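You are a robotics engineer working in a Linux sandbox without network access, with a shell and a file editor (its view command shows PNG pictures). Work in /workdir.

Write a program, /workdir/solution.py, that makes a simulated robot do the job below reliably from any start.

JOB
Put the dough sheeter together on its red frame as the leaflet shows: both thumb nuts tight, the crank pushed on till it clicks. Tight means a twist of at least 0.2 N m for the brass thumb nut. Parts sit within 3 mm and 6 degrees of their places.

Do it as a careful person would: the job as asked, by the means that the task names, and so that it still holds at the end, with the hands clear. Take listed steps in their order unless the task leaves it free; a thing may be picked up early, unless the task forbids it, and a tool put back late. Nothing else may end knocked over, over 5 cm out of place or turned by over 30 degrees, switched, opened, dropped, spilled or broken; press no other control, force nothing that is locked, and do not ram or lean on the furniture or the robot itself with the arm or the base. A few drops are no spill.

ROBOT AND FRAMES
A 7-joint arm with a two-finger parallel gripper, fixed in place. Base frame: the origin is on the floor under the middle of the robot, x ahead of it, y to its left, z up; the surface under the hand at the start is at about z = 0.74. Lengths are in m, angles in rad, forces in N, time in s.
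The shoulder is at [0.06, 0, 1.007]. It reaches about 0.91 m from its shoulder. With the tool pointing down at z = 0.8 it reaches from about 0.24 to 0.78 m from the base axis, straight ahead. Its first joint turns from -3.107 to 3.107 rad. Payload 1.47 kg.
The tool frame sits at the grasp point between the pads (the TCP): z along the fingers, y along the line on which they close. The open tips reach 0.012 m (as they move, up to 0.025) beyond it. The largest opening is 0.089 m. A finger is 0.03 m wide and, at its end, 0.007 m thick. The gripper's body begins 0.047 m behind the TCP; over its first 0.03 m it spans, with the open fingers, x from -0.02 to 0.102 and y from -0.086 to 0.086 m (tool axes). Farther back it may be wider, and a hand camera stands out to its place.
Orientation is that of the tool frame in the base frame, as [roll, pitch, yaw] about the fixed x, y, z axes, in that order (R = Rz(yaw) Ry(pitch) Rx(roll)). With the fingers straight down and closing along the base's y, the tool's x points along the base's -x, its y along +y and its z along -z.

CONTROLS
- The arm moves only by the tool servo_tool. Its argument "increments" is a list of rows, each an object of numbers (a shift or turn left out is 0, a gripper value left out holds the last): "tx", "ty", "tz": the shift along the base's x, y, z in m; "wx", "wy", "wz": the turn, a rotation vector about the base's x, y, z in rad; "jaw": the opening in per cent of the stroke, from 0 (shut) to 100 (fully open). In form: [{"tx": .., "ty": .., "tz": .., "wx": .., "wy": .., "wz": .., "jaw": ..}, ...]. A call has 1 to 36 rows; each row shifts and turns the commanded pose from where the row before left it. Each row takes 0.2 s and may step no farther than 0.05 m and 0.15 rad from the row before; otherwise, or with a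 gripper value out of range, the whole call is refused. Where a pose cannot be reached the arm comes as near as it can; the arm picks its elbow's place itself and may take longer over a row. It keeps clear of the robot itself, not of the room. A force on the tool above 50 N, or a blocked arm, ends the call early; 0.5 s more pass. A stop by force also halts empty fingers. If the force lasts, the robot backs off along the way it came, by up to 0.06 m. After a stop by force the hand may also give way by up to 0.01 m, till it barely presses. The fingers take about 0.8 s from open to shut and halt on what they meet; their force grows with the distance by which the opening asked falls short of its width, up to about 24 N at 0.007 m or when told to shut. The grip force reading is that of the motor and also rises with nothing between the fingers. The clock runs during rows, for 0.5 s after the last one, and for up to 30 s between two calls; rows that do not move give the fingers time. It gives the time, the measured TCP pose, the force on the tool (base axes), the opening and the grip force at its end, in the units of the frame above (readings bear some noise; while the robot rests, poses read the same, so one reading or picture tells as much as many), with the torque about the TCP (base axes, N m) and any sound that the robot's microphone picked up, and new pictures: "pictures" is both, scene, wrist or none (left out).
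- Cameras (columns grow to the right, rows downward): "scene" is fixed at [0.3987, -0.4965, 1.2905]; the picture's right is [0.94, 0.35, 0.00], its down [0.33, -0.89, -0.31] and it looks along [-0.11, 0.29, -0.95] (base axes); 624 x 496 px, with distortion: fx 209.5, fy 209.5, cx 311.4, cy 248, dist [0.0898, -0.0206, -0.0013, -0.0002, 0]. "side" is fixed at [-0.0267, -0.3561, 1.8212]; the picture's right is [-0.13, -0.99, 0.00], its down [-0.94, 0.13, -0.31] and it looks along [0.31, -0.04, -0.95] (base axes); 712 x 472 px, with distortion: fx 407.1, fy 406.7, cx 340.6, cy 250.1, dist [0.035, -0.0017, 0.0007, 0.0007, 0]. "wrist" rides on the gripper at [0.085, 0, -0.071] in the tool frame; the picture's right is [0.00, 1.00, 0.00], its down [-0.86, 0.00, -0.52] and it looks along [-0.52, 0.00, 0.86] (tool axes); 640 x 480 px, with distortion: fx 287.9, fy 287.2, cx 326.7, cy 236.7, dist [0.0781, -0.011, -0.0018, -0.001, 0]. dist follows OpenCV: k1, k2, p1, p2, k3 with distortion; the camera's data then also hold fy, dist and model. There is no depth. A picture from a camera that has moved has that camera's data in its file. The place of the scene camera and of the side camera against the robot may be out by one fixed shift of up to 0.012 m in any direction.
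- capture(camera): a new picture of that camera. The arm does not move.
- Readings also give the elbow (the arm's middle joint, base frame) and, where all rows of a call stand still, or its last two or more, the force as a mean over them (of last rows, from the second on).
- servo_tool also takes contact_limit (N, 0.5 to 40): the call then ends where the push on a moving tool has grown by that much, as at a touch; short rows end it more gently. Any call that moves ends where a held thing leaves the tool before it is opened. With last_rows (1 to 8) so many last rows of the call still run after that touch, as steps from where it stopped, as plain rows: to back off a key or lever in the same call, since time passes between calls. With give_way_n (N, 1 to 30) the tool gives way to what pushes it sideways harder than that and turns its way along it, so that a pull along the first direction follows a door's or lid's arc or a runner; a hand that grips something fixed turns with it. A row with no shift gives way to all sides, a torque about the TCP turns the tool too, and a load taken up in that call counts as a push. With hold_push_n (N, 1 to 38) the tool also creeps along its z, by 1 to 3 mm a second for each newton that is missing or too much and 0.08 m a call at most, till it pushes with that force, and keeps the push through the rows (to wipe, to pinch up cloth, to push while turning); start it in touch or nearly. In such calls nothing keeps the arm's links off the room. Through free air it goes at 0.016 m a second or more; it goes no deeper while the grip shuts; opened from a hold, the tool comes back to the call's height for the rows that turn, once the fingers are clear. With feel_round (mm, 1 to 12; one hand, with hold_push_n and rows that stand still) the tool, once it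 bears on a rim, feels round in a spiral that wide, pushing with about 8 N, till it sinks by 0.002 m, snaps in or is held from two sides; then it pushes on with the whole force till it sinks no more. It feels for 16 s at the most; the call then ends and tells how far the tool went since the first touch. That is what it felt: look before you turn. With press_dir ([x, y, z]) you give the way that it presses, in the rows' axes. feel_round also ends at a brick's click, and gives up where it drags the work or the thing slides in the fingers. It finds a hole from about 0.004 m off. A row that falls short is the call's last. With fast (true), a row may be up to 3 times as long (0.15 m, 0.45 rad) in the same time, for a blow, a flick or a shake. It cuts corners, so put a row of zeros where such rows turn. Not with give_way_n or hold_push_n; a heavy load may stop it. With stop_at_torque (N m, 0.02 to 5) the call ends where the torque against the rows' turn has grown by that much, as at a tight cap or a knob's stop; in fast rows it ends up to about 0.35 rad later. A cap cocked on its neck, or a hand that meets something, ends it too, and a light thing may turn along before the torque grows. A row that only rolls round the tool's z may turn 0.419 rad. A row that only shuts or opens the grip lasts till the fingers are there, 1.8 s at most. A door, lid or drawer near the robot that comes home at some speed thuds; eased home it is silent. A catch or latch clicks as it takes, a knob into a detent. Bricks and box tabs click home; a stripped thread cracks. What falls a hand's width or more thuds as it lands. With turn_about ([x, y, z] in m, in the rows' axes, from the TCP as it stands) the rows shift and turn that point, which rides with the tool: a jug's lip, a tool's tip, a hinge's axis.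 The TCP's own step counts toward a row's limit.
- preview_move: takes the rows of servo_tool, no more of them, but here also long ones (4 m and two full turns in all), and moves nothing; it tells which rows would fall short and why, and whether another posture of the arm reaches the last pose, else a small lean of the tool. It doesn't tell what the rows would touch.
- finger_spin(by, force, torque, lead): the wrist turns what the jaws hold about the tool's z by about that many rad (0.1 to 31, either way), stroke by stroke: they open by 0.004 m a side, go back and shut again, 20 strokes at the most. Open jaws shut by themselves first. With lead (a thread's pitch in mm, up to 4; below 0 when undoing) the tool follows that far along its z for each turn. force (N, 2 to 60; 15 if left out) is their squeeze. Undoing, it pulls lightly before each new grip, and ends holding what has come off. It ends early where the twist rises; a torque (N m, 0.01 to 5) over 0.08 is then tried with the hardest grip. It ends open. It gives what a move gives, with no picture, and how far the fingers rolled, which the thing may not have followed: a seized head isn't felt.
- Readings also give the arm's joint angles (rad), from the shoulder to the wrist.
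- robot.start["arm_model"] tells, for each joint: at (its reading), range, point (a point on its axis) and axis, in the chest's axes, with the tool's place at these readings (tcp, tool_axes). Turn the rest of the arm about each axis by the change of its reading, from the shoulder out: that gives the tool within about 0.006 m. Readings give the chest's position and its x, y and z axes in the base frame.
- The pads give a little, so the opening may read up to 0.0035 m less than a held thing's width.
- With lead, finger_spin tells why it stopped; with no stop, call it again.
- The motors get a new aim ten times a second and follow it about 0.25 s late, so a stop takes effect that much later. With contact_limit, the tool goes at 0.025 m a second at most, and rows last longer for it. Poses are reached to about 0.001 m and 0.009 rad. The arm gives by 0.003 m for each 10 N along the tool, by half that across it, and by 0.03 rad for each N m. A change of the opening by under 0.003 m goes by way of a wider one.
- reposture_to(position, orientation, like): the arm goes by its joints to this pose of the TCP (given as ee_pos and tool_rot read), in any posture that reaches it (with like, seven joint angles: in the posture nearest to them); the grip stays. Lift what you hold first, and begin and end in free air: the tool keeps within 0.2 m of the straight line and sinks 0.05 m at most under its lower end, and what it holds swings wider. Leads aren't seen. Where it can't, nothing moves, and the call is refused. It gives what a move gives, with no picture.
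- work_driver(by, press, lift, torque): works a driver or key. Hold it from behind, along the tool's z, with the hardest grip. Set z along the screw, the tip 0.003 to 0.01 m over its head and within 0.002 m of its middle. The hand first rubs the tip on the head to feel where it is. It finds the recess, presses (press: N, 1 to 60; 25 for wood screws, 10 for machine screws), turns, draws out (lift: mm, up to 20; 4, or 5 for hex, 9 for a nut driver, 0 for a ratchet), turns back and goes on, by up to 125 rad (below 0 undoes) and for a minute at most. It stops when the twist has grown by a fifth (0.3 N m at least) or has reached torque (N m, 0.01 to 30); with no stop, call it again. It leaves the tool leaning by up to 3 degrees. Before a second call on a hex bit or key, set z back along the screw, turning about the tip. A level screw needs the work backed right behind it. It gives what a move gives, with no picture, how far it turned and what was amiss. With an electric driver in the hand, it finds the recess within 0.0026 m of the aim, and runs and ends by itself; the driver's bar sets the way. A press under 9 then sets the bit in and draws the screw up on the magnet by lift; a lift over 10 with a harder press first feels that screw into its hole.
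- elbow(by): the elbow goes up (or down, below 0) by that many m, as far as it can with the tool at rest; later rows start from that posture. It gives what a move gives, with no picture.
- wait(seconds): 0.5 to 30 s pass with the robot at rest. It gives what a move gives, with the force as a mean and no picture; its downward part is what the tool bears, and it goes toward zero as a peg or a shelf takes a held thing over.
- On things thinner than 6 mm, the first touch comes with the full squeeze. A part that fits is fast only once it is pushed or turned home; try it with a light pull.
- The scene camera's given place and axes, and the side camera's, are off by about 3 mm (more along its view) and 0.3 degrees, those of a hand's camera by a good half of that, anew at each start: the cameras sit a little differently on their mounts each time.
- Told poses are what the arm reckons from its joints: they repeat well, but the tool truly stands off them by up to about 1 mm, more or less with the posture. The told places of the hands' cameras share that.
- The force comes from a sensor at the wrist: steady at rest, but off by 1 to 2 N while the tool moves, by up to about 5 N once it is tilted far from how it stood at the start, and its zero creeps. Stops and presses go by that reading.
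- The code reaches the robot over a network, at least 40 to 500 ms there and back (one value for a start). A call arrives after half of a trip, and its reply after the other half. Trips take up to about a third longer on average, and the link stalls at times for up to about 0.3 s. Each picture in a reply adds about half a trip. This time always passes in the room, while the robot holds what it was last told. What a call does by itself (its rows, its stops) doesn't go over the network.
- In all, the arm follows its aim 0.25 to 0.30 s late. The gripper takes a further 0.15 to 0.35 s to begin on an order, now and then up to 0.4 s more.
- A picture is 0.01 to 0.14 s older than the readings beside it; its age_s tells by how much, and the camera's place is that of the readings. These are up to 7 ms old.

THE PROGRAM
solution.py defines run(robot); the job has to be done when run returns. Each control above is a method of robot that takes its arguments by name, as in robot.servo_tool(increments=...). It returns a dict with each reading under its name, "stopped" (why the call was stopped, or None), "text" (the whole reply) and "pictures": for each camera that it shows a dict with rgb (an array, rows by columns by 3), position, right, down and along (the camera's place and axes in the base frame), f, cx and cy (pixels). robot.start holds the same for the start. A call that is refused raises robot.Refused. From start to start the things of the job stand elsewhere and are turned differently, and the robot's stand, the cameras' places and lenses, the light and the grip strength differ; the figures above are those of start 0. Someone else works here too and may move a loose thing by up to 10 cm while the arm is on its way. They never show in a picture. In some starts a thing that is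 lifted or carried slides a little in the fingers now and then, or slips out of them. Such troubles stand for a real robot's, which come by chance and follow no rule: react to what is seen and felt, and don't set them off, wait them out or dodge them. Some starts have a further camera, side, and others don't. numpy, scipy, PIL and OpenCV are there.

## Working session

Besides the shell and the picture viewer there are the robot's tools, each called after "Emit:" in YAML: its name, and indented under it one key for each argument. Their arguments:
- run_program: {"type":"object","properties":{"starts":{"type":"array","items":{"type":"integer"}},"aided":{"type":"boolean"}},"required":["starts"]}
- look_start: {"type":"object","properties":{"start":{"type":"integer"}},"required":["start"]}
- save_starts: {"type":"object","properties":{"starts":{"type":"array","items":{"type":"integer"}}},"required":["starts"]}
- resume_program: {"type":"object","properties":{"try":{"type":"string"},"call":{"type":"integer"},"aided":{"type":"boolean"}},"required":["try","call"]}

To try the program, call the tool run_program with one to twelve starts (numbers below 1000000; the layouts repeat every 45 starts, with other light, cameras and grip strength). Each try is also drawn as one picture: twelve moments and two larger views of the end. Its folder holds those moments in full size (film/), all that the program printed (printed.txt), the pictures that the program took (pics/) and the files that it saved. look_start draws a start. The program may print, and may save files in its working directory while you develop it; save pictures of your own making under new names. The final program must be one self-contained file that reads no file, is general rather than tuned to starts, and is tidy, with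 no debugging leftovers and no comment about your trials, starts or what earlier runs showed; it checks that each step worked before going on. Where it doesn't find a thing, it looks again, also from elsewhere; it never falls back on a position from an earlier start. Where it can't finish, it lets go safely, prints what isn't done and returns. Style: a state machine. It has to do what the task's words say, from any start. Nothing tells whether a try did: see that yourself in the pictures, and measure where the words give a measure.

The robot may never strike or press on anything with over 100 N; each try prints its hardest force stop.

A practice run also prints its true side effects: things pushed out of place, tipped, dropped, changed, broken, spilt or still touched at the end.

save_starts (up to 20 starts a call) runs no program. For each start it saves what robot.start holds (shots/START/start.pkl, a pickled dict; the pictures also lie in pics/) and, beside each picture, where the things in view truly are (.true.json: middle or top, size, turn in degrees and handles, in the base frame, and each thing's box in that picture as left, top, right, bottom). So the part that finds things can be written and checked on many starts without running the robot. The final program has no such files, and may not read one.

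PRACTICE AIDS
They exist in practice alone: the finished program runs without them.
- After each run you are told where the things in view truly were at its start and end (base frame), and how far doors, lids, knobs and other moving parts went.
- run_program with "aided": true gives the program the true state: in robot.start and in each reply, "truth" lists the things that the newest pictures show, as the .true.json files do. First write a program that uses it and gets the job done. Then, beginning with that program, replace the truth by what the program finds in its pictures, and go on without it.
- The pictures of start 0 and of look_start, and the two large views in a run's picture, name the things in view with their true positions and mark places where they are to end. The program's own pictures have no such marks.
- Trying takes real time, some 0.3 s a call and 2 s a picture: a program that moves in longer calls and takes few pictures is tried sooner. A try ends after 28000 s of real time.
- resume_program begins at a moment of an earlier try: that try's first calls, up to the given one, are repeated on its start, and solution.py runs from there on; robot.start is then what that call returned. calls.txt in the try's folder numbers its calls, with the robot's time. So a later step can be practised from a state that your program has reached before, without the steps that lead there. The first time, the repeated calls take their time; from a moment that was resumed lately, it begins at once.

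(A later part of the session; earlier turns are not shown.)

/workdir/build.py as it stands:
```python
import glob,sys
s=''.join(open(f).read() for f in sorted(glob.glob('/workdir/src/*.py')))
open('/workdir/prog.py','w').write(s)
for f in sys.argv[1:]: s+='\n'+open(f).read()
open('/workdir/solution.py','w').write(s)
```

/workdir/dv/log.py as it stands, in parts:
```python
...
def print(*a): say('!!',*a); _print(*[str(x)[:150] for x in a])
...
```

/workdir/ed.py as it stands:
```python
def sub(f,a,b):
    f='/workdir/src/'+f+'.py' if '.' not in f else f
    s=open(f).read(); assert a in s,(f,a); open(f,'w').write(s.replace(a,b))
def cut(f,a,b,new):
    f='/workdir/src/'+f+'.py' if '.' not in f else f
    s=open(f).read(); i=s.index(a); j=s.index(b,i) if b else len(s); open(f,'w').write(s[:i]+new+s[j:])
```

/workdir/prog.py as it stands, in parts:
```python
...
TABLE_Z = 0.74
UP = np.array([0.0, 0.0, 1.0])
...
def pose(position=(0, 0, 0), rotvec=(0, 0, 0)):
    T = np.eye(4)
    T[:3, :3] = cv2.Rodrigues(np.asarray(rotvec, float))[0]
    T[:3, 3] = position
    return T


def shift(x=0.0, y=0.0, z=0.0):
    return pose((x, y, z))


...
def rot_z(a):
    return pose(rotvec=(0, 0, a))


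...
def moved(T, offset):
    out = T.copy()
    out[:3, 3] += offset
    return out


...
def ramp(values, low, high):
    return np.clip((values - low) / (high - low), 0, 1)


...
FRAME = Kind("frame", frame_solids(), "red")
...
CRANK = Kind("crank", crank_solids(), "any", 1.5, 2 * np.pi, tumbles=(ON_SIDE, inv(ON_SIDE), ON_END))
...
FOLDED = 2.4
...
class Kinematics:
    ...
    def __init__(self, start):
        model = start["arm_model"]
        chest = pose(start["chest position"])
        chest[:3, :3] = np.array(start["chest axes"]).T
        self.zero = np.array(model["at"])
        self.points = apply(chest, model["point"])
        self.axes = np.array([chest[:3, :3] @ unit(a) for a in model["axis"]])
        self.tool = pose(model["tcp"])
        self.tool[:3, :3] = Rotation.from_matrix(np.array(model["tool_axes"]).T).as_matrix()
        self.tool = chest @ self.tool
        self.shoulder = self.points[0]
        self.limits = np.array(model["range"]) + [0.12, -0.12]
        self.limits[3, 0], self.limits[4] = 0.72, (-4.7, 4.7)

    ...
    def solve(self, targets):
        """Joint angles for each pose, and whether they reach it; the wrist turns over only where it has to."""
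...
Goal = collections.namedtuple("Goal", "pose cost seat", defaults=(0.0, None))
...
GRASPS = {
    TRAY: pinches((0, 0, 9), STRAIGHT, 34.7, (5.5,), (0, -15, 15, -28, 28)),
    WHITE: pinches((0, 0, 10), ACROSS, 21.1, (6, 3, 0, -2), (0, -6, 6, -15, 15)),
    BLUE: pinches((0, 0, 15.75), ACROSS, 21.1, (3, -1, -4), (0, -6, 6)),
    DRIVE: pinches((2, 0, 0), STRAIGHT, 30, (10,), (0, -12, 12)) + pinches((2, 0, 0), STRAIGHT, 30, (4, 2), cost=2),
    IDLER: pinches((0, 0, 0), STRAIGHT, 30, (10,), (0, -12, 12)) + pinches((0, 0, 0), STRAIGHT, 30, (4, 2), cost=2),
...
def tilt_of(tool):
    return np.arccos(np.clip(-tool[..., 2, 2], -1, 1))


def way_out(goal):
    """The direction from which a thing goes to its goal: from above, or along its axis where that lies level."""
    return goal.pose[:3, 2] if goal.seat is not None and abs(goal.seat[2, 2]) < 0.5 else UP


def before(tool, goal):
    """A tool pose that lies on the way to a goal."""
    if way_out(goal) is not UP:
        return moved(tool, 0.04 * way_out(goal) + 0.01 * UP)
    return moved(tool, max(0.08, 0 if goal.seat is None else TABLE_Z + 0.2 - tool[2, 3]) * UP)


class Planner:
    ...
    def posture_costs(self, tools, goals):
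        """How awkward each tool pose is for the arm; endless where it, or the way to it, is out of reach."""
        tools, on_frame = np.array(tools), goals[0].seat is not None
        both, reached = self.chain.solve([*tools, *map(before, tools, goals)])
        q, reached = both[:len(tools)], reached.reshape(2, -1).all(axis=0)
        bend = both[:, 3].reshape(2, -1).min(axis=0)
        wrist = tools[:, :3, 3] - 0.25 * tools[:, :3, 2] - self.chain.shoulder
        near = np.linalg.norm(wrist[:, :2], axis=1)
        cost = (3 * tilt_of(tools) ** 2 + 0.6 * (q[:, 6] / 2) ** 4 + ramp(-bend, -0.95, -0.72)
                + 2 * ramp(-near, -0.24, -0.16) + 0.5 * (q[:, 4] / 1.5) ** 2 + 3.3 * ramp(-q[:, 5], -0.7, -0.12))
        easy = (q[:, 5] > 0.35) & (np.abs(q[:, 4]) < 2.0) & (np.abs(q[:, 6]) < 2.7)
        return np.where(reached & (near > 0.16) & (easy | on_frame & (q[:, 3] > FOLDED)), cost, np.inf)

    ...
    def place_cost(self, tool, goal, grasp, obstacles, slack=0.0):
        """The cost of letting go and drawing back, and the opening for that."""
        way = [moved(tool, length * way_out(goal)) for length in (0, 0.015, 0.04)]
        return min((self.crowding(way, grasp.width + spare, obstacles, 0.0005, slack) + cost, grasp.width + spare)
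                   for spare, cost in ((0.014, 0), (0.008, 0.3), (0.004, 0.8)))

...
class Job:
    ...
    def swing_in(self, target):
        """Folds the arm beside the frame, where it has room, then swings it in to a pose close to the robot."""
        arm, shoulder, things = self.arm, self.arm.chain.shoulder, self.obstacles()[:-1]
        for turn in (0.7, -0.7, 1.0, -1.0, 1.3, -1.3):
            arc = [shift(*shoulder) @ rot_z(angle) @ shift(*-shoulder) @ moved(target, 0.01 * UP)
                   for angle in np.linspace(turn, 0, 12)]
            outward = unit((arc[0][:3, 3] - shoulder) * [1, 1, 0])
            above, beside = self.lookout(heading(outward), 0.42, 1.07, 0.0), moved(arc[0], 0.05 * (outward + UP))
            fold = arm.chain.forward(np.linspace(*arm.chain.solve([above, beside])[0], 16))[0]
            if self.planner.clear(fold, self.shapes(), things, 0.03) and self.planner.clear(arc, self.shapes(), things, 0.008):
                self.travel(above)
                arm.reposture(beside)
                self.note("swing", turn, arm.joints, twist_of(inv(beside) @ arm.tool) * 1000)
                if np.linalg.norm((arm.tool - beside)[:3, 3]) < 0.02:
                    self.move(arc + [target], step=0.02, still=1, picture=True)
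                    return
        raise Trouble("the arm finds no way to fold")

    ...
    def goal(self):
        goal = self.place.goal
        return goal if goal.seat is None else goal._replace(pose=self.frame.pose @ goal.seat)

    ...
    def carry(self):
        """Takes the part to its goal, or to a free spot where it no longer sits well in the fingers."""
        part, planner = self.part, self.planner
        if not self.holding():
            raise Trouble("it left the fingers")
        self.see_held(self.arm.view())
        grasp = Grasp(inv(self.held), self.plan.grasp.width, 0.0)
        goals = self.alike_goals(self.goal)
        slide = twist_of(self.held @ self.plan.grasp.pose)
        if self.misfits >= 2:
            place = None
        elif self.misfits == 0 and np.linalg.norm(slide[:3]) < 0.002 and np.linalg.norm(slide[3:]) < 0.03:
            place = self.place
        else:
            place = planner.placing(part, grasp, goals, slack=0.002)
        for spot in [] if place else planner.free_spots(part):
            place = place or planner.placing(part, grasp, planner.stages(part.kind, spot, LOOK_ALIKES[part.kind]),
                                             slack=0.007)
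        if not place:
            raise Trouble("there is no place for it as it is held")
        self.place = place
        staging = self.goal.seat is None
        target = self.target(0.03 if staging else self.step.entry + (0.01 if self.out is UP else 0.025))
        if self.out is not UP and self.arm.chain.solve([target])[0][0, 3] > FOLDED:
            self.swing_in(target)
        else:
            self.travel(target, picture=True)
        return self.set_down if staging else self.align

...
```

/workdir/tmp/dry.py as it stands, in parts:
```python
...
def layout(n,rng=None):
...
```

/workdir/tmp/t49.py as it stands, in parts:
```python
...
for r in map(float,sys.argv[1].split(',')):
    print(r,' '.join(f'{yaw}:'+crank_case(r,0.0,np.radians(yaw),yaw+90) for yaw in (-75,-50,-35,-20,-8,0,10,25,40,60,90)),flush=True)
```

```bash
cd /workdir; cat runs/032_start0/log.txt | cut -c1-260
```

```text
0.45 20  no plan
0.43 0 60/30 14.8 want [ 0.35 -0.18  0.    2.78 -3.14 -0.02 -0.  ]
     swing 0.7 [ 0.96 -0.33  0.01  2.7  -2.95 -0.26 -0.26] [ 0.39 -0.32 -0.34 -5.89 -1.4  -0.52]
   travel [ 0.4  -0.34 -0.24  2.93 -2.79 -0.04 -0.54] F[-1.8 -1.1  0.4] t1519.4
   align [ 0.49 -0.27 -0.3   2.87 -2.8  -0.01 -0.51] F[-1.6 -0.9  0. ] t1521.3 [1.21 1.4  3.11] in [ 0.31 -0.25  0.26  1.2  -0.6   3.11] None
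   out [-0.03 -0.68  0.15  2.73 -2.77 -0.6  -0.5 ] F[-1.3 -1.   0.1] t1529.7 z0.93 home 0.000
0.43 10  no plan
0.45 -10 50/40 11.7 want [ 0.38 -0.21  0.03  2.89 -2.55  0.26 -0.39]
     swing 0.7 [ 0.94 -0.46  0.07  2.94 -1.95  0.07 -1.07] [ 0.11 -0.23  0.31  4.94  0.12 -3.16]
   travel [ 0.72 -0.42 -0.38  3.07 -2.35  0.33 -0.71] F[-2.1 -1.3 -0.1] t1552.0
   align [ 0.76 -0.33 -0.41  3.   -2.4   0.34 -0.65] F[-1.8 -1.2 -0.4] t1553.7 [-0.1  -0.13  1.22] in [ 0.01  1.58 -0.69 -0.1  -0.13  1.22] None
   out [-0.44 -1.02  0.52  2.89 -2.16 -0.66 -0.8 ] F[-1.7 -1.  -0.2] t1562.4 z0.93 home 0.001
0.43 -19  no plan
0.47 0 50/40 12.3 want [ 0.35 -0.14  0.    2.8  -3.14  0.22 -0.  ]
     swing 0.7 [ 1.09 -0.3  -0.08  2.72 -3.06 -0.03 -0.12] [ 0.36 -0.05 -0.03 -0.69  1.13  1.08]
   travel [ 0.73 -0.33 -0.54  2.95 -2.94  0.22 -0.4 ] F[-2.  -1.4  0. ] t1585.9
   align [ 0.8  -0.25 -0.56  2.88 -2.97  0.23 -0.33] F[-1.9 -1.1 -0.1] t1587.8 [-3.28  1.88  2.74] in [-0.05  0.16  0.96  5.88  1.91 -6.57] None
   out [ 0.07 -0.67  0.04  2.78 -2.66 -0.39 -0.62] F[-1.6 -1.3 -0.3] t1596.2 z0.93 home 0.001
0.52 -15 40/50 7.9 want [ 0.54 -0.    0.01  2.76 -2.44  0.55 -0.32]
     swing 0.7 [ 1.16 -0.2   0.07  2.75 -2.16  0.4  -0.63] [-0.01 -0.22 -0.45 -1.77 -0.34 -2.82]
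   travel [ 0.83 -0.11 -0.21  2.89 -2.35  0.6  -0.34] F[-2.1 -0.3  0.3] t1620.9
   align [ 0.81 -0.05 -0.22  2.83 -2.38  0.58 -0.34] F[-1.7 -0.6  0. ] t1622.6 [ 3.13 -0.66  2.95] in [-0.01  0.09 -0.18 -5.11  0.35  3.59] None
   out [ 0.6  -0.72 -0.11  2.99 -1.53  0.37 -1.4 ] F[-2.4 -1.1 -0.3] t1631.0 z0.93 home 0.000
0.55 0 40/50 9.3 want [ 0.35  0.05  0.    2.68 -3.14  0.46 -0.  ]
     swing 0.7 [ 1.56 -0.13 -0.54  2.62 -3.06  0.24 -0.15] [ 0.13  0.02 -0.15 -2.52  1.66  0.91]
   travel [ 1.44 -0.14 -1.15  2.82 -3.07  0.49 -0.21] F[-2.5 -1.2  0.2] t1655.7
   align [ 1.87 -0.12 -1.58  2.75 -3.07  0.48 -0.2 ] F[-2.3 -1.3 -0.2] t1657.6 [ 0.63 -1.66  1.03] in [ 0.06  1.07  0.28 -1.05 -1.66 -0.38] None
   out [ 0.63 -0.55 -0.54  2.8  -2.33  0.04 -1.15] F[-2.9 -1.6  0.1] t1666.2 z0.93 home 0.001
0.43 30 40/50 6.5 want [-0.22 -0.12 -0.    2.92  1.73  0.76  0.45]
     swing -0.7 [-0.99 -0.31 -0.04  2.88  1.41  0.8   0.77] [-0.02  0.42  0.19  4.25 -5.33  3.21]
   travel [-0.63 -0.17  0.21  2.97  1.55  0.86  0.46] F[-1.8 -1.5  0.1] t1690.4
   align [-0.57 -0.16  0.26  2.95  1.65  0.83  0.47] F[-2.4 -1.7 -0.1] t1692.2 [-0.68 -4.66  0.26] in [-0.55 -0.91  0.7  -0.94  1.35  4.23] None
   out [-0.67 -0.83  0.14  3.    1.12  1.16  1.12] F[-3.  -1.4  0.2] t1700.6 z0.93 home 0.001
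0.58 25 40/50 6.9 want [0.07 0.19 0.01 2.52 2.05 0.59 0.51]
     swing 0.7 [0.51 0.05 0.23 2.5  1.77 0.55 0.79] [ 0.04 -0.5  -0.35  2.04 -0.34  3.05]
   travel [ 0.12  0.12 -0.13  2.62  1.98  0.65  0.5 ] F[-2.8 -1.7  0. ] t1721.9
   align [ 0.15  0.16 -0.11  2.57  2.02  0.63  0.5 ] F[-2.4 -2.   0.1] t1723.7 [-3.04 -1.66  1.03] in [ 0.39 -0.98 -0.21 -4.39  3.35 -6.79] None
   out [ 0.12 -0.33 -0.09  2.68  1.44  0.55  1.16] F[-2.4 -1.2  0.1] t1732.2 z0.93 home 0.000
0.44 -55 40/50 5.6 want [ 1.06  0.2  -0.01  2.51 -1.16  0.98 -0.53]
     swing 0.7 [ 1.79  0.16  0.05  2.34 -1.    1.13 -0.71] [-0.13  0.17 -0.31  1.54  0.66  0.95]
   travel [ 1.45  0.22 -0.28  2.49 -1.02  0.98 -0.54] F[-1.3  0.4  0. ] t1754.6
   align [ 1.42  0.21 -0.31  2.5  -1.06  0.96 -0.55] F[-0.9  0.5 -0.6] t1756.3 [ 3.88 -0.67  1.02] in [ 0.12  0.5   0.51  3.88 -0.67  1.02] None
   out [ 1.43 -0.15 -0.21  2.46 -0.91  1.29 -0.82] F[-0.9  0.5 -0.1] t1764.5 z0.93 home 0.001
0.43 85 40/50 5.4 want [-0.3   0.53  0.01  1.98  0.74  1.29  0.55]
   travel [-0.04  0.56 -0.4   1.86  0.83  1.52  0.48] F[-1.6 -1.5  0. ] t1778.8
   align [-0.01  0.59 -0.37  1.91  0.87  1.45  0.45] F[-0.9 -1.5 -0.2] t1781.2 [-1.31  0.34  2.31] in [ 0.26  1.44 -1.64 -1.64 -1.65 -5.53] None
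   out [-0.04  0.38 -0.41  1.81  0.75  1.67  0.65] F[-1.4 -1.2  0. ] t1789.9 z0.93 home 0.000
```

```bash
cd /workdir; python3 - <<'EOF'
from ed import *
sub('f_arm',"self.limits[3, 0], self.limits[4] = 0.72, (-4.7, 4.7)","self.limits[3], self.limits[4] = (0.72, 3.1), (-4.7, 4.7)")
EOF
python3 build.py dv/log.py; cd tmp; cat dry.py | head -80; (OMP_NUM_THREADS=1 timeout 560 python3 t49.py 0.43 > o1.txt 2>&1 & OMP_NUM_THREADS=1 timeout 560 python3 t49.py 0.45 > o2.txt 2>&1; wait); cat o1.txt o2.txt
```

```text
# kinematic dry run of the state machine: no physics, perfect vision
from data import *
import prog as S, time, sys
NAMES=dict(frame=FRAME,tray=TRAY,drive=DRIVE,idler=IDLER,white=WHITE,blue=BLUE,table=FEED,bridge=BRIDGE,nut=NUT,crank=CRANK)
class Fake:
    Refused=KeyError
    def __init__(s,n):
        s.start=pickle.load(open(f'/workdir/shots/{n}/start.pkl','rb')); s.ch=Kinematics(s.start); s.T=toolof(s.start); s.w=0.089; s.job=None; s.short=0
    def reply(s,stopped=None):
        q=s.ch.solve([s.T])[0][0]
        return {'ee_pos':s.T[:3,3].copy(),'tool_rot':Rotation.from_matrix(s.T[:3,:3]).as_euler('xyz'),'joint angles':q,'gripper_width':s.w,'stopped':stopped,'text':'heard: snap','pictures':{}}
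    def servo_tool(s,increments,**k):
        for r in increments:
            p=s.T[:3,3]+[r.get(a,0) for a in('tx','ty','tz')]; s.T=pose(rotvec=[r.get(a,0) for a in('wx','wy','wz')])@s.T; s.T[:3,3]=p
            if 'jaw' in r: s.w=r['jaw']*0.00089 or s.job.plan.grasp.width
        q,ok=s.ch.solve([s.T])
        if not ok[0]:
            F=s.ch.forward(q)[0][0]; e=np.linalg.norm((F-s.T)[:3,3])
            if e>0.008: s.T=F; s.short+=1
        return s.reply()
    def reposture_to(s,position,orientation,like):
        s.T=pose(position); s.T[:3,:3]=Rotation.from_euler('xyz',orientation).as_matrix(); return s.reply()
    def elbow(s,by): return s.reply()
    def finger_spin(s,**k):
        s.T=moved(s.T,(s.job.part.pose[2,3]+NUT_TO_TOOL-s.T[2,3])*UP); return s.reply('rose to the torque')
Arm.view=lambda s:None
class Dry(Job):
    note=lambda *a:None
    def see_held(s,v): s.part.pose=s.arm.tool@s.held
    def see_frame(s,v): pass
    def check(s): return s.tick_off
    def find(s):
        s.msg.append('LOST'); return None
def layout(n,rng=None):
    r=Fake(n); job=r.job=Dry(r); job.msg=[]
    sc=job.scene=Scene.__new__(Scene); sc.things=[]; sc.log=[]; sc.top=np.zeros(MAP_SIZE[::-1],np.uint8)
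    tr=truth(n); xs=[T[0,3] for k,T in tr]
    a,b=((np.array([min(0.29,min(xs)-0.05),-0.62])-MAP_CORNER)/MAP_CELL).astype(int),((np.array([0.95,0.65])-MAP_CORNER)/MAP_CELL).astype(int)
    sc.top[a[1]:b[1],a[0]:b[0]]=1; sc.bare=sc.top.copy()
    for k,T in sorted(tr,key=lambda t:t[0]!='frame'): sc.add(NAMES[k],T)
    job.frame=f=sc.things[0]; job.frame_seen=True
    b=heading(f.middle); u=np.array([np.cos(b),np.sin(b),0])
    for d in np.arange(0.1,0.3,0.005):
        L=moved(shift(*f.middle[:2],TABLE_Z)@rot_z(b),d*u)
        if all(gap(LEAFLET.shape,L,t.shape,t.pose,0.03)>0.024 for t in sc.things): sc.add(LEAFLET,L); break
    R=[t for t in sc.things if t.kind in(DRIVE,IDLER)]
    if len(R)==2:
        c=(R[0].pose[:3,3]+R[1].pose[:3,3])/2; sc.add(REST,shift(*c[:2],TABLE_Z)@rot_z(heading(R[0].pose[:3,0])))
    job.planner=Planner(job.arm.chain,sc)
    sc.match=lambda kind,spot,*a:(0.5,job.part.pose)
    sc.long_end=lambda p,v:(0.5,p.pose)
    return job
def go(job,state,hook=None):
    S.print=lambda *a:job.msg.append('!'+' '.join(map(str,a)))
    while state:
        name=state.__name__
        if hook: state=hook(job,state) or state
        state=job.advance(state)
        if name=='choose' and job.plan and state==job.approach:
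            p=job.plan; job.msg.append(f"{job.part.kind.name.split()[0][:3]}{'*' if p.place.goal.seat is None else ''}{p.cost:.1f}/{np.degrees(tilt_of(p.pick.tool)):.0f}/{np.degrees(tilt_of(p.place.tool)):.0f}")
        if job.setbacks>3: break
    return ' '.join(job.msg)
if __name__=='__main__':
    for n in map(int,sys.argv[1:]):
        t=time.time(); job=layout(n); print(n,len(job.scene.things),go(job,job.choose_crank_side),'short',job.arm.robot.short,f'{time.time()-t:.0f}s',flush=True)
0.43 -75:5.8/40/50 -50:*5.8/10/10+5.6/40/50 -35:5.8/40/50 -20:FAIL(noway) -8:*12.2/10/10+12.0/60/30 0:*14.4/10/10+14.2/60/30 10:FAIL(noway) 25:*7.5/10/10+7.2/40/50 40:5.7/40/50 60:4.9/40/50 90:6.0/30/60
0.45 -75:5.8/40/50 -50:*5.8/10/10+5.6/40/50 -35:5.8/40/50 -20:8.0/40/50 -8:11.7/60/30 0:*12.9/10/10+12.6/60/30 10:*11.6/10/10+11.4/60/30 25:*7.2/10/10+6.9/40/50 40:*6.0/10/10+5.7/40/50 60:4.9/40/50 90:6.0/30/60
```

```bash
cd /workdir; python3 - <<'EOF'
from ed import *
sub('g_plan',"np.where(reached & (near > 0.16) & (easy | on_frame & (q[:, 3] > FOLDED)), cost, np.inf)","np.where(reached & (easy & (near > 0.16) | on_frame & (q[:, 3] > FOLDED)), cost, np.inf)")
sub('g_plan',"2 * ramp(-near, -0.24, -0.16)","4 * ramp(-near, -0.24, -0.08)")
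EOF
python3 build.py dv/log.py; cd tmp; sed -i 's/for yaw in (-75,-50,-35,-20,-8,0,10,25,40,60,90)/for yaw in eval(sys.argv[2])/' t49.py; (OMP_NUM_THREADS=1 timeout 560 python3 t49.py 0.43 -25,-20,-14,-5,10,17 > o1.txt 2>&1 & OMP_NUM_THREADS=1 timeout 560 python3 t49.py 0.45,0.41 -20,0,14,20 > o2.txt 2>&1; wait); cat o1.txt o2.txt
```

```text
0.43 -25:7.7/40/50 -20:FAIL(noway) -14:FAIL(noway) -5:*12.8/10/10+12.6/60/30 10:FAIL(noway) 17:FAIL(noway)
0.45 -20:8.0/40/50 0:*12.9/10/10+12.6/60/30 14:10.6/50/40 20:8.1/40/50
0.41 -20:FAIL(noway) 0:*14.4/10/10+*14.1/50/40+7.6/20/20 14:FAIL(noway) 20:FAIL(noway)
```

```bash
cd /workdir/tmp; cat > t50.py <<'EOF'
from dry import *
np.set_printoptions(precision=2,suppress=True,linewidth=200)
job=layout(2); ch=job.arm.chain; seat=job.steps[-1].seats[0]
for r,yaw in ((0.43,10),(0.43,-14),(0.43,-20),(0.41,14)):
    F=shift(0.06,0,TABLE_Z)@shift(r)@rot_z(np.pi+np.radians(yaw)); goal=Goal(F@seat,0,seat)
    for g in GRASPS[CRANK]:
        T=goal.pose@g.pose
        if tilt_of(T)<np.radians(55) and T[0,0]<0 and T[0,2]>0:
            q,ok=ch.solve([T,before(T,goal)]); print(r,yaw,round(np.degrees(tilt_of(T))),ok,q[0],q[1],job.planner.posture_costs([T],[goal]),job.planner.place_cost(T,goal,g,[(FRAME.shape,F),(job.planner.column,job.planner.column_pose)]))
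EOF
python3 t50.py
```

```text
0.43 10 10 [ True  True] [-0.07 -0.29 -0.    2.95  0.14  0.31  2.77] [-0.12 -0.51 -0.    3.07  0.13  0.41  2.74] [4.53] (inf, 0.026)
0.43 10 20 [ True  True] [-0.22 -0.04 -0.14  2.65 -2.48 -0.28 -1.15] [-0.07 -0.18 -0.32  2.74 -2.7  -0.3  -0.98] [5.49] (np.float64(0.010710376246910661), 0.036)
0.43 10 30 [ True False] [ 0.12 -0.23 -0.03  2.88  2.22  0.04  0.85] [-0.27 -1.9   0.05  3.1   0.29  1.15  2.63] [inf] (0.0, 0.036)
0.43 10 40 [ True False] [-0.03 -0.29 -0.03  2.96  2.54  0.26  0.4 ] [-0.02 -0.54 -0.02  3.1   2.34  0.17  0.63] [inf] (inf, 0.026)
0.43 10 50 [ True False] [-0.17 -0.31 -0.02  3.08  2.58  0.53  0.25] [-0.15 -0.71 -0.02  3.1   2.35  0.35  0.53] [inf] (inf, 0.026)
0.43 -14 0 [ True  True] [ 0.09 -0.19  0.    2.79  0.    0.54 -2.8 ] [ 0.14 -0.37  0.    2.91  0.    0.6  -2.76] [3.25] (inf, 0.026)
0.43 -14 10 [ True  True] [ 0.1  -0.27  0.    2.94 -0.19  0.32 -2.62] [ 0.16 -0.48  0.    3.05 -0.17  0.42 -2.58] [4.06] (inf, 0.026)
0.43 -14 20 [ True  True] [-0.03 -0.3   0.02  3.03 -0.79  0.1  -2.13] [-0.39 -0.18  0.78  2.69  2.89 -0.31  0.88] [4.83] (np.float64(0.01071037624691037), 0.036)
0.43 -14 30 [ True False] [-0.08 -0.25  0.03  2.91 -1.97  0.1  -1.  ] [-0.04 -0.56  0.02  3.1  -1.4   0.1  -1.55] [inf] (0.0, 0.036)
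0.43 -14 40 [ True False] [ 0.09 -0.29  0.02  2.97 -2.31  0.3  -0.53] [ 0.11 -0.55  0.02  3.1  -2.03  0.25 -0.81] [inf] (np.float64(0.1427083099885961), 0.036)
0.43 -14 50 [ True False] [ 0.26 -0.29  0.01  3.07 -2.38  0.57 -0.33] [ 0.31 -0.66  0.01  3.1  -2.07  0.48 -0.62] [inf] (inf, 0.026)
0.43 -20 0 [ True  True] [ 0.13 -0.17  0.    2.78  0.    0.54 -2.66] [ 0.19 -0.33  0.    2.88  0.    0.59 -2.6 ] [2.82] (inf, 0.026)
0.43 -20 10 [ True  True] [ 0.14 -0.25  0.    2.91 -0.25  0.34 -2.42] [ 0.23 -0.44  0.    3.01 -0.23  0.43 -2.36] [3.46] (inf, 0.026)
0.43 -20 20 [ True False] [ 0.05 -0.27  0.01  2.98 -0.87  0.18 -1.89] [ 0.2  -0.5   0.    3.1  -0.66  0.29 -1.97] [inf] (np.float64(0.010710376246910661), 0.036)
0.43 -20 30 [ True False] [ 0.05 -0.26  0.02  2.94 -1.68  0.2  -1.09] [ 0.17 -0.5   0.01  3.1  -1.32  0.26 -1.36] [inf] (0.0, 0.036)
0.43 -20 40 [ True False] [ 0.21 -0.27  0.01  2.97 -2.01  0.39 -0.64] [ 0.32 -0.5   0.01  3.1  -1.71  0.41 -0.86] [inf] (0.0, 0.036)
0.43 -20 50 [ True False] [ 0.4  -0.24  0.01  3.03 -2.1   0.65 -0.4 ] [ 0.56 -0.45  0.    3.1  -1.82  0.67 -0.56] [inf] (0.0, 0.036)
0.41 14 10 [ True  True] [-0.11 -0.35 -0.    3.    0.18  0.33  2.62] [-0.26 -0.07 -0.03  2.61 -2.95 -0.46 -0.71] [3.96] (inf, 0.026)
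0.41 14 20 [False  True] [ 0.01 -0.39 -0.01  3.1   0.72  0.12  2.19] [ 0.3  -0.25 -0.7   2.75 -2.99 -0.31 -0.79] [inf] (np.float64(0.010710376246910661), 0.036)
0.41 14 30 [ True False] [ 0.1  -0.33 -0.04  2.99  1.94  0.09  1.03] [-0.43 -1.9   0.05  3.1   0.39  1.25  2.4 ] [inf] (0.0, 0.036)
0.41 14 40 [ True False] [-0.1  -0.37 -0.02  3.04  2.27  0.29  0.56] [-0.59 -1.9   0.08  3.1   0.6   1.34  2.27] [inf] (inf, 0.026)
0.41 14 50 [False False] [-0.29 -0.38 -0.01  3.1   2.32  0.57  0.36] [-0.8  -1.9   0.11  3.1   0.85  1.48  2.13] [inf] (inf, 0.026)
```

```bash
cd /workdir; python3 - <<'EOF'
from ed import *
sub('g_plan',"moved(tool, 0.04 * way_out(goal) + 0.01 * UP)","moved(tool, 0.025 * way_out(goal))")
sub('h_job',"(0.01 if self.out is UP else 0.025)","(0.01 if self.out is UP else 0.015)")
sub('h_job',"@ moved(target, 0.01 * UP)\n                   for angle","@ moved(target, 0.005 * UP)\n                   for angle")
sub('f_arm',"(0.72, 3.1)","(0.72, 3.13)")
EOF
python3 build.py dv/log.py; cd tmp; (OMP_NUM_THREADS=1 timeout 560 python3 t49.py 0.43 -25,-20,-14,-5,10,17 > o1.txt 2>&1 & OMP_NUM_THREADS=1 timeout 560 python3 t49.py 0.5,0.41 -20,0,14,20 > o2.txt 2>&1; wait); cat o1.txt o2.txt
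```

```text
0.43 -25:7.7/40/50 -20:8.3/40/50 -14:*11.3/10/10+11.1/50/40 -5:*12.8/10/10+12.6/60/30 10:*12.1/10/10+11.9/60/30 17:FAILnk, release: the arm fell short !the sheeter is put together
0.5 -20:7.2/40/50 0:*11.2/10/10+11.0/40/50 14:8.5/40/50 20:7.3/40/50
0.41 -20:FAILnk, release: the arm fell short !the sheeter is put together 0:*14.4/10/10+*14.1/50/40+7.6/20/20 14:FAIL carry: the arm fell short !crank, carry: the arm fell short 20:FAILnk, release: the arm fell short !the sheeter is put together
```

Emit:
run_program:
  starts: [4,6,7,8,9,10]

```text
start 4: the program ran to its end; ended at 1184 s after 306 calls; force stops 0; side effects: none; picture: runs/033_start4/film.png
truly, at the start (base frame, m): 
truly, at the end (base frame, m): sheeter frame middle [0.596, -0.024, 0.81], turned 179.0 degrees; crumb tray middle [0.597, -0.024, 0.761], turned 179.0 degrees; long drive roller middle [0.586, -0.023, 0.804], turned -91.0 degrees; short roller middle [0.597, -0.023, 0.835], turned -91.0 degrees; white bearing block middle [0.516, -0.022, 0.794], turned -1.0 degrees; white bearing block middle [0.676, -0.025, 0.845], turned 179.0 degrees; blue gap block middle [0.677, -0.024, 0.82], turned -1.0 degrees; feed table middle [0.597, 0.027, 0.793], turned -1.0 degrees; white bearing block middle [0.677, -0.025, 0.794], turned -1.0 degrees; white bearing block middle [0.516, -0.022, 0.845], turned -179.0 degrees; blue gap block middle [0.517, -0.023, 0.82], turned -1.0 degrees; feed table middle [0.594, -0.076, 0.797], turned -179.0 degrees; top bridge middle [0.597, -0.025, 0.871], turned -1.0 degrees; brass thumb nut middle [0.676, -0.048, 0.872], turned 117.0 degrees; brass thumb nut middle [0.516, 0.0, 0.872], turned 46.0 degrees; crank middle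 [0.467, -0.022, 0.783], turned -45.0 degrees
crumb tray, insert: it did not reach its seat
feed table, lean_in: it did not reach its seat
feed table, approach: it is not where it was
the sheeter is put together
left: [('crank', 0)]

start 6: the program ran to its end; ended at 1700 s after 463 calls; force stops 0; side effects: none; picture: runs/033_start6/film.png
truly, at the start (base frame, m): sheeter frame middle [0.575, 0.045, 0.81], turned -180.0 degrees; crumb tray middle [0.487, -0.131, 0.749], turned 174.0 degrees; long drive roller middle [0.559, 0.371, 0.763], turned 1.0 degrees; short roller middle [0.631, 0.383, 0.763], turned 1.0 degrees; white bearing block middle [0.505, -0.272, 0.75], turned 89.0 degrees; white bearing block middle [0.443, -0.2, 0.75], turned -91.0 degrees; blue gap block middle [0.448, -0.376, 0.756], turned 25.0 degrees; feed table middle [0.409, 0.231, 0.781], turned -82.0 degrees; white bearing block middle [0.346, 0.029, 0.75], turned 168.0 degrees; white bearing block middle [0.395, -0.32, 0.75], turned -80.0 degrees; blue gap block middle [0.452, -0.449, 0.756], turned -99.0 degrees; feed table middle [0.43, 0.434, 0.781], turned 142.0 degrees; top bridge middle [0.636, -0.353, 0.755], turned -1.0 degrees; brass thumb nut middle [0.584, -0.262, 0.748], turned -68.0 degrees; brass thumb nut middle [0.832, -0.221, 0.748], turned 134.0 degrees; crank middle [0.344, -0.227, 0.771], turned 83.0 degrees
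truly, at the end (base frame, m): sheeter frame middle [0.575, 0.045, 0.81], turned -180.0 degrees; crumb tray middle [0.574, 0.046, 0.761], turned -180.0 degrees; long drive roller middle [0.565, 0.044, 0.804], turned -90.0 degrees; short roller middle [0.576, 0.045, 0.835], turned -90.0 degrees; white bearing block middle [0.655, 0.044, 0.794], turned -180.0 degrees; white bearing block middle [0.655, 0.044, 0.845], turned 180.0 degrees; blue gap block middle [0.655, 0.044, 0.82], turned -180.0 degrees; feed table middle [0.575, -0.005, 0.793], turned 0.0 degrees; white bearing block middle [0.494, 0.044, 0.794], turned 0.0 degrees; white bearing block middle [0.494, 0.045, 0.845], turned 0.0 degrees; blue gap block middle [0.495, 0.044, 0.82], turned 180.0 degrees; feed table middle [0.575, 0.095, 0.793], turned -180.0 degrees; top bridge middle [0.575, 0.045, 0.871], turned 0.0 degrees; brass thumb nut middle [0.655, 0.022, 0.872], turned -67.0 degrees; brass thumb nut middle [0.494, 0.068, 0.872], turned 28.0 degrees; crank middle [0.445, 0.044, 0.783], turned -87.0 degrees
blue block, grasp: the fingers did not close on the part
blue block, approach: it is not where it was
short roller, check: it does not sit in its seat
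white block, insert: it did not reach its seat
white block, insert: it did not reach its seat
white block, insert: it did not reach its seat
white block, insert: it did not reach its seat
white block, approach: it is not where it was
white block, insert: it did not reach its seat
crank, carry: the arm finds no way to fold
crank, carry: the arm finds no way to fold
crank, carry: the arm finds no way to fold
the sheeter is put together
left: [('crank', 0)]

start 7: the program ran to its end; ended at 1149 s after 327 calls; force stops 0; side effects: none; picture: runs/033_start7/film.png
truly, at the start (base frame, m): sheeter frame middle [0.538, -0.022, 0.81], turned -12.0 degrees; crumb tray middle [0.345, -0.19, 0.749], turned 89.0 degrees; long drive roller middle [0.522, 0.223, 0.763], turned 4.0 degrees; short roller middle [0.593, 0.238, 0.763], turned 4.0 degrees; white bearing block middle [0.294, -0.066, 0.75], turned 146.0 degrees; white bearing block middle [0.426, -0.349, 0.75], turned -112.0 degrees; blue gap block middle [0.345, -0.456, 0.756], turned -57.0 degrees; feed table middle [0.344, 0.083, 0.781], turned -67.0 degrees; white bearing block middle [0.361, -0.1, 0.75], turned -110.0 degrees; white bearing block middle [0.351, -0.387, 0.75], turned -59.0 degrees; blue gap block middle [0.414, -0.2, 0.756], turned 70.0 degrees; feed table middle [0.345, 0.314, 0.781], turned -62.0 degrees; top bridge middle [0.554, -0.307, 0.755], turned 49.0 degrees; brass thumb nut middle [0.592, -0.531, 0.748], turned 137.0 degrees; brass thumb nut middle [0.298, -0.37, 0.748], turned -164.0 degrees; crank middle [0.329, -0.319, 0.771], turned -165.0 degrees
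truly, at the end (base frame, m): sheeter frame middle [0.538, -0.022, 0.81], turned -12.0 degrees; crumb tray middle [0.539, -0.022, 0.761], turned 168.0 degrees; long drive roller middle [0.528, -0.02, 0.804], turned -102.0 degrees; short roller middle [0.539, -0.022, 0.835], turned -103.0 degrees; white bearing block middle [0.46, -0.005, 0.794], turned 167.0 degrees; white bearing block middle [0.46, -0.005, 0.845], turned -13.0 degrees; blue gap block middle [0.46, -0.005, 0.82], turned 167.0 degrees; feed table middle [0.548, 0.026, 0.793], turned 168.0 degrees; white bearing block middle [0.616, -0.039, 0.794], turned -12.0 degrees; white bearing block middle [0.616, -0.039, 0.845], turned -12.0 degrees; blue gap block middle [0.617, -0.039, 0.82], turned 168.0 degrees; feed table middle [0.527, -0.07, 0.793], turned -13.0 degrees; top bridge middle [0.538, -0.022, 0.871], turned -13.0 degrees; brass thumb nut middle [0.111, -0.121, 0.057], turned -175.0 degrees; brass thumb nut middle [0.611, -0.062, 0.872], turned 168.0 degrees; crank middle [0.329, -0.319, 0.771], turned -165.0 degrees
crumb tray, grasp: stopped in row 6: the force on the tool changed by as much as was asked; the commanded pose now lies on the row's line, as far alon
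crumb tray, approach: it is not where it was
feed table, carry: stopped in row 8: the held thing left the tool; the commanded pose is now the measured one
thumb nut, carry: stopped in row 17: the held thing left the tool; the commanded pose is now the measured one
the thumb nut is nowhere to be seen
not done: 1 x thumb nut, 1 x crank
left: [('thumb nut', 1), ('crank', 1)]

start 8: the program ran to its end; ended at 1139 s after 301 calls; force stops 0; side effects: none; picture: runs/033_start8/film.png
truly, at the start (base frame, m): sheeter frame middle [0.597, 0.16, 0.81], turned 90.0 degrees; crumb tray middle [0.401, 0.038, 0.749], turned 54.0 degrees; long drive roller middle [0.461, 0.445, 0.763], turned -7.0 degrees; short roller middle [0.534, 0.447, 0.763], turned -7.0 degrees; white bearing block middle [0.427, 0.265, 0.75], turned 163.0 degrees; white bearing block middle [0.498, -0.146, 0.75], turned -127.0 degrees; blue gap block middle [0.715, 0.008, 0.756], turned -24.0 degrees; feed table middle [0.336, 0.391, 0.781], turned -99.0 degrees; white bearing block middle [0.367, -0.128, 0.75], turned -24.0 degrees; white bearing block middle [0.344, -0.179, 0.75], turned -96.0 degrees; blue gap block middle [0.439, -0.263, 0.756], turned -135.0 degrees; feed table middle [0.552, 0.631, 0.781], turned 19.0 degrees; top bridge middle [0.711, -0.21, 0.755], turned 16.0 degrees; brass thumb nut middle [0.544, -0.013, 0.748], turned 79.0 degrees; brass thumb nut middle [0.536, -0.217, 0.748], turned -158.0 degrees; crank middle [0.817, -0.028, 0.771], turned -159.0 degrees
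truly, at the end (base frame, m): sheeter frame middle [0.597, 0.16, 0.81], turned 90.0 degrees; crumb tray middle [0.598, 0.159, 0.761], turned 90.0 degrees; long drive roller middle [0.598, 0.15, 0.804], turned 0.0 degrees; short roller middle [0.597, 0.16, 0.835], turned 0.0 degrees; white bearing block middle [0.597, 0.079, 0.794], turned 90.0 degrees; white bearing block middle [0.597, 0.08, 0.845], turned -90.0 degrees; blue gap block middle [0.597, 0.24, 0.82], turned -90.0 degrees; feed table middle [0.547, 0.159, 0.793], turned -90.0 degrees; white bearing block middle [0.597, 0.24, 0.794], turned -90.0 degrees; white bearing block middle [0.597, 0.24, 0.845], turned -90.0 degrees; blue gap block middle [0.598, 0.08, 0.82], turned -90.0 degrees; feed table middle [0.647, 0.16, 0.793], turned -89.0 degrees; top bridge middle [0.597, 0.159, 0.871], turned 90.0 degrees; brass thumb nut middle [0.62, 0.24, 0.872], turned 84.0 degrees; brass thumb nut middle [0.574, 0.08, 0.872], turned -145.0 degrees; crank middle [0.598, 0.03, 0.783], turned 178.0 degrees
white block, approach: it is not where it was
the sheeter is put together
left: [('crank', 0)]

start 9: the program ran to its end; ended at 1219 s after 295 calls; force stops 0; side effects: none; picture: runs/033_start9/film.png
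truly, at the start (base frame, m): sheeter frame middle [0.487, 0.082, 0.81], turned 155.0 degrees; crumb tray middle [0.481, -0.15, 0.749], turned 88.0 degrees; long drive roller middle [0.548, 0.339, 0.763], turned 10.0 degrees; short roller middle [0.617, 0.362, 0.763], turned 10.0 degrees; white bearing block middle [0.469, -0.269, 0.75], turned 110.0 degrees; white bearing block middle [0.415, -0.246, 0.75], turned -83.0 degrees; blue gap block middle [0.57, -0.127, 0.756], turned -90.0 degrees; feed table middle [0.376, 0.282, 0.781], turned 0.0 degrees; white bearing block middle [0.714, -0.319, 0.75], turned -78.0 degrees; white bearing block middle [0.315, -0.187, 0.75], turned -122.0 degrees; blue gap block middle [0.404, -0.09, 0.756], turned -178.0 degrees; feed table middle [0.394, 0.403, 0.781], turned -132.0 degrees; top bridge middle [0.573, -0.26, 0.755], turned -90.0 degrees; brass thumb nut middle [0.283, -0.288, 0.748], turned 148.0 degrees; brass thumb nut middle [0.634, -0.119, 0.748], turned -7.0 degrees; crank middle [0.477, -0.35, 0.771], turned -51.0 degrees
truly, at the end (base frame, m): sheeter frame middle [0.487, 0.082, 0.81], turned 155.0 degrees; crumb tray middle [0.487, 0.081, 0.761], turned 154.0 degrees; long drive roller middle [0.478, 0.086, 0.804], turned -115.0 degrees; short roller middle [0.488, 0.082, 0.835], turned -115.0 degrees; white bearing block middle [0.56, 0.048, 0.794], turned 155.0 degrees; white bearing block middle [0.56, 0.047, 0.845], turned -25.0 degrees; blue gap block middle [0.56, 0.048, 0.82], turned -25.0 degrees; feed table middle [0.509, 0.128, 0.793], turned -25.0 degrees; white bearing block middle [0.415, 0.117, 0.794], turned -25.0 degrees; white bearing block middle [0.415, 0.116, 0.845], turned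 -25.0 degrees; blue gap block middle [0.415, 0.116, 0.82], turned -25.0 degrees; feed table middle [0.466, 0.037, 0.793], turned 155.0 degrees; top bridge middle [0.488, 0.082, 0.871], turned -25.0 degrees; brass thumb nut middle [0.425, 0.137, 0.872], turned -111.0 degrees; brass thumb nut middle [0.549, 0.027, 0.872], turned -28.0 degrees; crank middle [0.37, 0.137, 0.783], turned 61.0 degrees
feed table, lean_in: it did not reach its seat
the sheeter is put together
left: [('crank', 0)]

start 10: the program ran to its end; ended at 312 s after 106 calls; force stops 0; side effects: sheeter drive is still touched; picture: runs/033_start10/film.png
truly, at the start (base frame, m): sheeter frame middle [0.674, -0.016, 0.81], turned 95.0 degrees; crumb tray middle [0.419, -0.258, 0.749], turned 79.0 degrees; long drive roller middle [0.623, 0.312, 0.763], turned -11.0 degrees; short roller middle [0.696, 0.309, 0.763], turned -11.0 degrees; white bearing block middle [0.518, -0.442, 0.75], turned -107.0 degrees; white bearing block middle [0.562, -0.187, 0.75], turned -79.0 degrees; blue gap block middle [0.456, -0.046, 0.756], turned -116.0 degrees; feed table middle [0.481, 0.223, 0.781], turned -141.0 degrees; white bearing block middle [0.501, -0.165, 0.75], turned 13.0 degrees; white bearing block middle [0.646, -0.342, 0.75], turned -107.0 degrees; blue gap block middle [0.521, -0.033, 0.756], turned 87.0 degrees; feed table middle [0.53, 0.415, 0.781], turned -91.0 degrees; top bridge middle [0.706, -0.455, 0.755], turned 157.0 degrees; brass thumb nut middle [0.561, -0.247, 0.748], turned 55.0 degrees; brass thumb nut middle [0.537, 0.016, 0.748], turned 6.0 degrees; crank middle [0.503, -0.343, 0.771], turned 89.0 degrees
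truly, at the end (base frame, m): sheeter frame middle [0.674, -0.016, 0.81], turned 95.0 degrees; crumb tray middle [0.673, -0.016, 0.761], turned 94.0 degrees; long drive roller middle [0.674, -0.005, 0.944], turned -175.0 degrees; short roller middle [0.696, 0.309, 0.763], turned -11.0 degrees; white bearing block middle [0.682, -0.096, 0.794], turned -85.0 degrees; white bearing block middle [0.562, -0.187, 0.75], turned -79.0 degrees; blue gap block middle [0.456, -0.046, 0.756], turned -116.0 degrees; feed table middle [0.481, 0.223, 0.781], turned -141.0 degrees; white bearing block middle [0.666, 0.063, 0.794], turned 95.0 degrees; white bearing block middle [0.646, -0.342, 0.75], turned -107.0 degrees; blue gap block middle [0.521, -0.033, 0.756], turned 87.0 degrees; feed table middle [0.53, 0.415, 0.781], turned -91.0 degrees; top bridge middle [0.706, -0.455, 0.755], turned 157.0 degrees; brass thumb nut middle [0.561, -0.247, 0.748], turned 55.0 degrees; brass thumb nut middle [0.537, 0.016, 0.748], turned 6.0 degrees; crank middle [0.503, -0.343, 0.771], turned 89.0 degrees
long drive roller, align: it does not show in the fingers
long drive roller, carry: it does not show in the fingers
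long drive roller, carry: it does not show in the fingers
long drive roller, carry: it does not show in the fingers
long drive roller, carry: it does not show in the fingers
long drive roller, carry: it does not show in the fingers
long drive roller, carry: it does not show in the fingers
long drive roller, carry: it does not show in the fingers
left: [('long drive roller', 1), ('blue block', 2)]
```

```bash
cd /workdir; cat lg.py; python3 lg.py '033_start4' | cut -c1-220 | head -80; cat runs/033_start4/printed.txt
```

```text
# lg.py RUN [from-pattern] [n lines] : compact log
import sys,glob,re
f=sorted(glob.glob(f'/workdir/runs/{sys.argv[1]}*/log.txt'))
mode=sys.argv[2] if len(sys.argv)>2 else ''
for p in f:
    L=open(p).read().split('\n'); print('#####',p.split('/')[-2])
    L=[re.sub(r'\s+',' ',l).replace('[ ','[').replace('; the commanded pose is now the measured one','').replace('contact_limit','cl').replace("'",'') for l in L]
    if mode in('','s'):
        out=[];cur=''
        for l in L:
            if l.startswith('== choose') : out.append(cur); cur=''
            elif l.startswith('== approach'): cur+=' '+l[12:].split(' cpu')[0]+':'
            elif l.startswith(' plan') and 'plan' not in cur: cur+=' plan'+re.sub(r'grasp |pick |place |open \d+ |tilt ',lambda m:{'g':'g','p':'p','o':'','t':'/'}[m.group(0)[0]],l[5:]).replace(' /','/')
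            elif l.startswith(' look'): cur+=' L'+l.split()[1]
            elif l.startswith(' held'): cur+=' H'+l.split()[1]
            elif l.startswith((' lower',' felt',' spun',' leant')): cur+=' '+l.split()[0]+str([round(float(x),1) for x in re.findall(r'-?\d+\.?\d*',l)][:3]).replace(' ','')
            elif l.startswith(' check'): X=[float(x) for x in re.findall(r'-?\d+\.?\d*',l)]; cur+=f' C{X[0]}/{X[1]},{sum(x*x for x in X[2:5])**.5:.1f}mm,{sum(x*x for x in X[5:8])**.5:.0f}'
            elif l.startswith(('!!','cam',' sides','== find','== recover','== set_down','== finish','== give')) or 'Error' in l or 'File' in l: cur+=' '+l[:160]
            elif 'heard' in l: cur+=' '+l.split()[0]+re.search(r'heard: [^|]*',l).group(0)
            if 'passed its limit' in l: cur+=' '+l.split()[0]+'FORCESTOP'
        print('\n'.join(out+[cur]))
    else:
        a,b=map(int,mode.split('-')); on=False
        for l in L:
            m=re.match(r' #(\d+) ',l)
            if m: on=a<=int(m.group(1))<=b
            if on: print(re.sub(r'q357 \S+ \S+ \S+ el \S+','',l)[:420] if len(sys.argv)<4 else l[:420])
##### 033_start4
 cam [0.65 -0.15 -1.1 -2.86 1.53 -0.77] frame56 leafl50 tin27 topbr60 crumb57 blueb50 blueb46 thumb69 thumb66 short53 short39 longd18 rolle33 feedt59 feedt51 cra
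  sides [8.57 inf]
 plan 3.3 g1.3 p1.4/0 p0.7/0 crumb tray: L0.51 H0.45 H0.5 H0.4 lower[1.7,-0.4,5.8] felt[2.6,-3.5,4.9] felt[2.6,-3.0,5.2] !! crumb tray, insert: it did not reach its seat == recover crumb tray cpu109 MB494 H0.47 H0.46 H0.
 plan 1.7 g0.4 p0.0/0 p1.3/0 white block: L0.53 H0.38 H0.49 H0.51 lower[-0.1,0.6,-0.7] C0.42/0.4,1.8mm,9
 plan 2.8 g1.3 p0.4/20 p1.1/20 white block: L0.52 H0.55 H0.5 H0.52 lower[0.4,-0.7,0.7] C0.46/0.46,1.6mm,3
 plan 0.7 g0.0 p0.1/0 p0.7/12 long drive roller: L0.47 H0.55 H0.47 H0.5 lower[0.2,0.4,0.9] C0.46/0.45,1.4mm,76
 plan 0.8 g0.4 p0.1/10 p0.3/10 blue block: L0.59 H0.5 H0.48 H0.46 lower[0.1,-0.0,0.3] C0.51/0.5,1.1mm,21
 plan 1.2 g0.4 p0.5/10 p0.4/10 blue block: L0.6 H0.51 H0.44 H0.54 lower[0.1,0.2,-0.1] C0.45/0.45,1.1mm,6
 plan 0.3 g0.2 p0.1/0 p0.0/0 short roller: L0.35 H0.48 H0.42 H0.52 lower[0.1,-0.1,0.6] C0.52/0.52,0.7mm,68
 plan 2.4 g1.3 p0.4/20 p0.8/20 white block: L0.52 H0.48 H0.36 H0.44 lower[0.0,-0.1,-0.4] C0.59/0.6,0.2mm,39
 plan 2.5 g1.3 p0.4/20 p0.8/20 white block: L0.5 H0.51 H0.51 H0.49 lower[0.2,0.6,-0.4] C0.55/0.55,1.2mm,5
 plan 0.9 g0.1 p0.7/0 p0.2/0 feed table: L0.47 H0.47 H0.42 H0.5 leant[-1.2,-1.6,5.7] lower[-2.2,-1.4,5.8] !! feed table, lean_in: it did not reach its seat == recover feed table cpu190 MB494 H0.35 H0.36 H0.5 leant[-0.1,-
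 plan 1.0 g0.1 p0.8/0 p0.2/0 feed table: L-0.22 !! feed table, approach: it is not where it was == recover feed table cpu194 MB494 == find feed table cpu194 MB494
 plan 1.0 g0.1 p0.8/0 p0.2/0 feed table: L0.6 H0.57 H0.6 H0.67 leant[1.0,-0.0,2.4] lower[0.4,-0.3,-0.7] C0.58/0.59,1.0mm,2
 plan 1.0 g0.1 p0.8/0 p0.2/0
 plan 0.1 g0.0 p0.1/0 p0.0/0 top bridge: L0.41 H0.57 H0.49 H0.43 lower[-0.0,-0.5,0.4] C0.52/0.52,1.3mm,4
 plan 0.2 g0.0 p0.1/10 p0.1/10 thumb nut: L0.58 H0.46 H0.38 H0.35 lower[-0.2,-0.4,6.0] spun[-0.8,0.7,3.2] spun[-0.6,0.8,0.2] spun[-1.0,0.7,-0.8] C0.46/0.46,0.2mm,11
 plan 0.2 g0.0 p0.2/0 p0.0/0 thumb nut: L0.57 thumb nut: L0.61 H0.46 H0.57 H0.57 lower[-0.3,0.5,6.7] spun[-0.7,0.4,4.4] spun[-0.6,0.9,2.6] spun[-0.9,0.9,-0.7] C0.49/0.5,1.0mm,9
 plan 9.5 g0.0 p0.1/10 p9.4/10 crank: L0.57 H0.37 == set_down crank cpu220 MB494 H0.4
 plan 9.3 g0.0 p3.0/40 p6.3/50 crank: L0.52 H0.45 H0.38 #301heard: snap lower[0.1,0.3,-3.5]
 plan 9.3 g0.0 p3.0/40 p6.3/50 == finish crank cpu222 MB494 !! the sheeter is put together !! left: [(crank, 0)]
crumb tray, insert: it did not reach its seat
feed table, lean_in: it did not reach its seat
feed table, approach: it is not where it was
the sheeter is put together
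left: [('crank', 0)]
```

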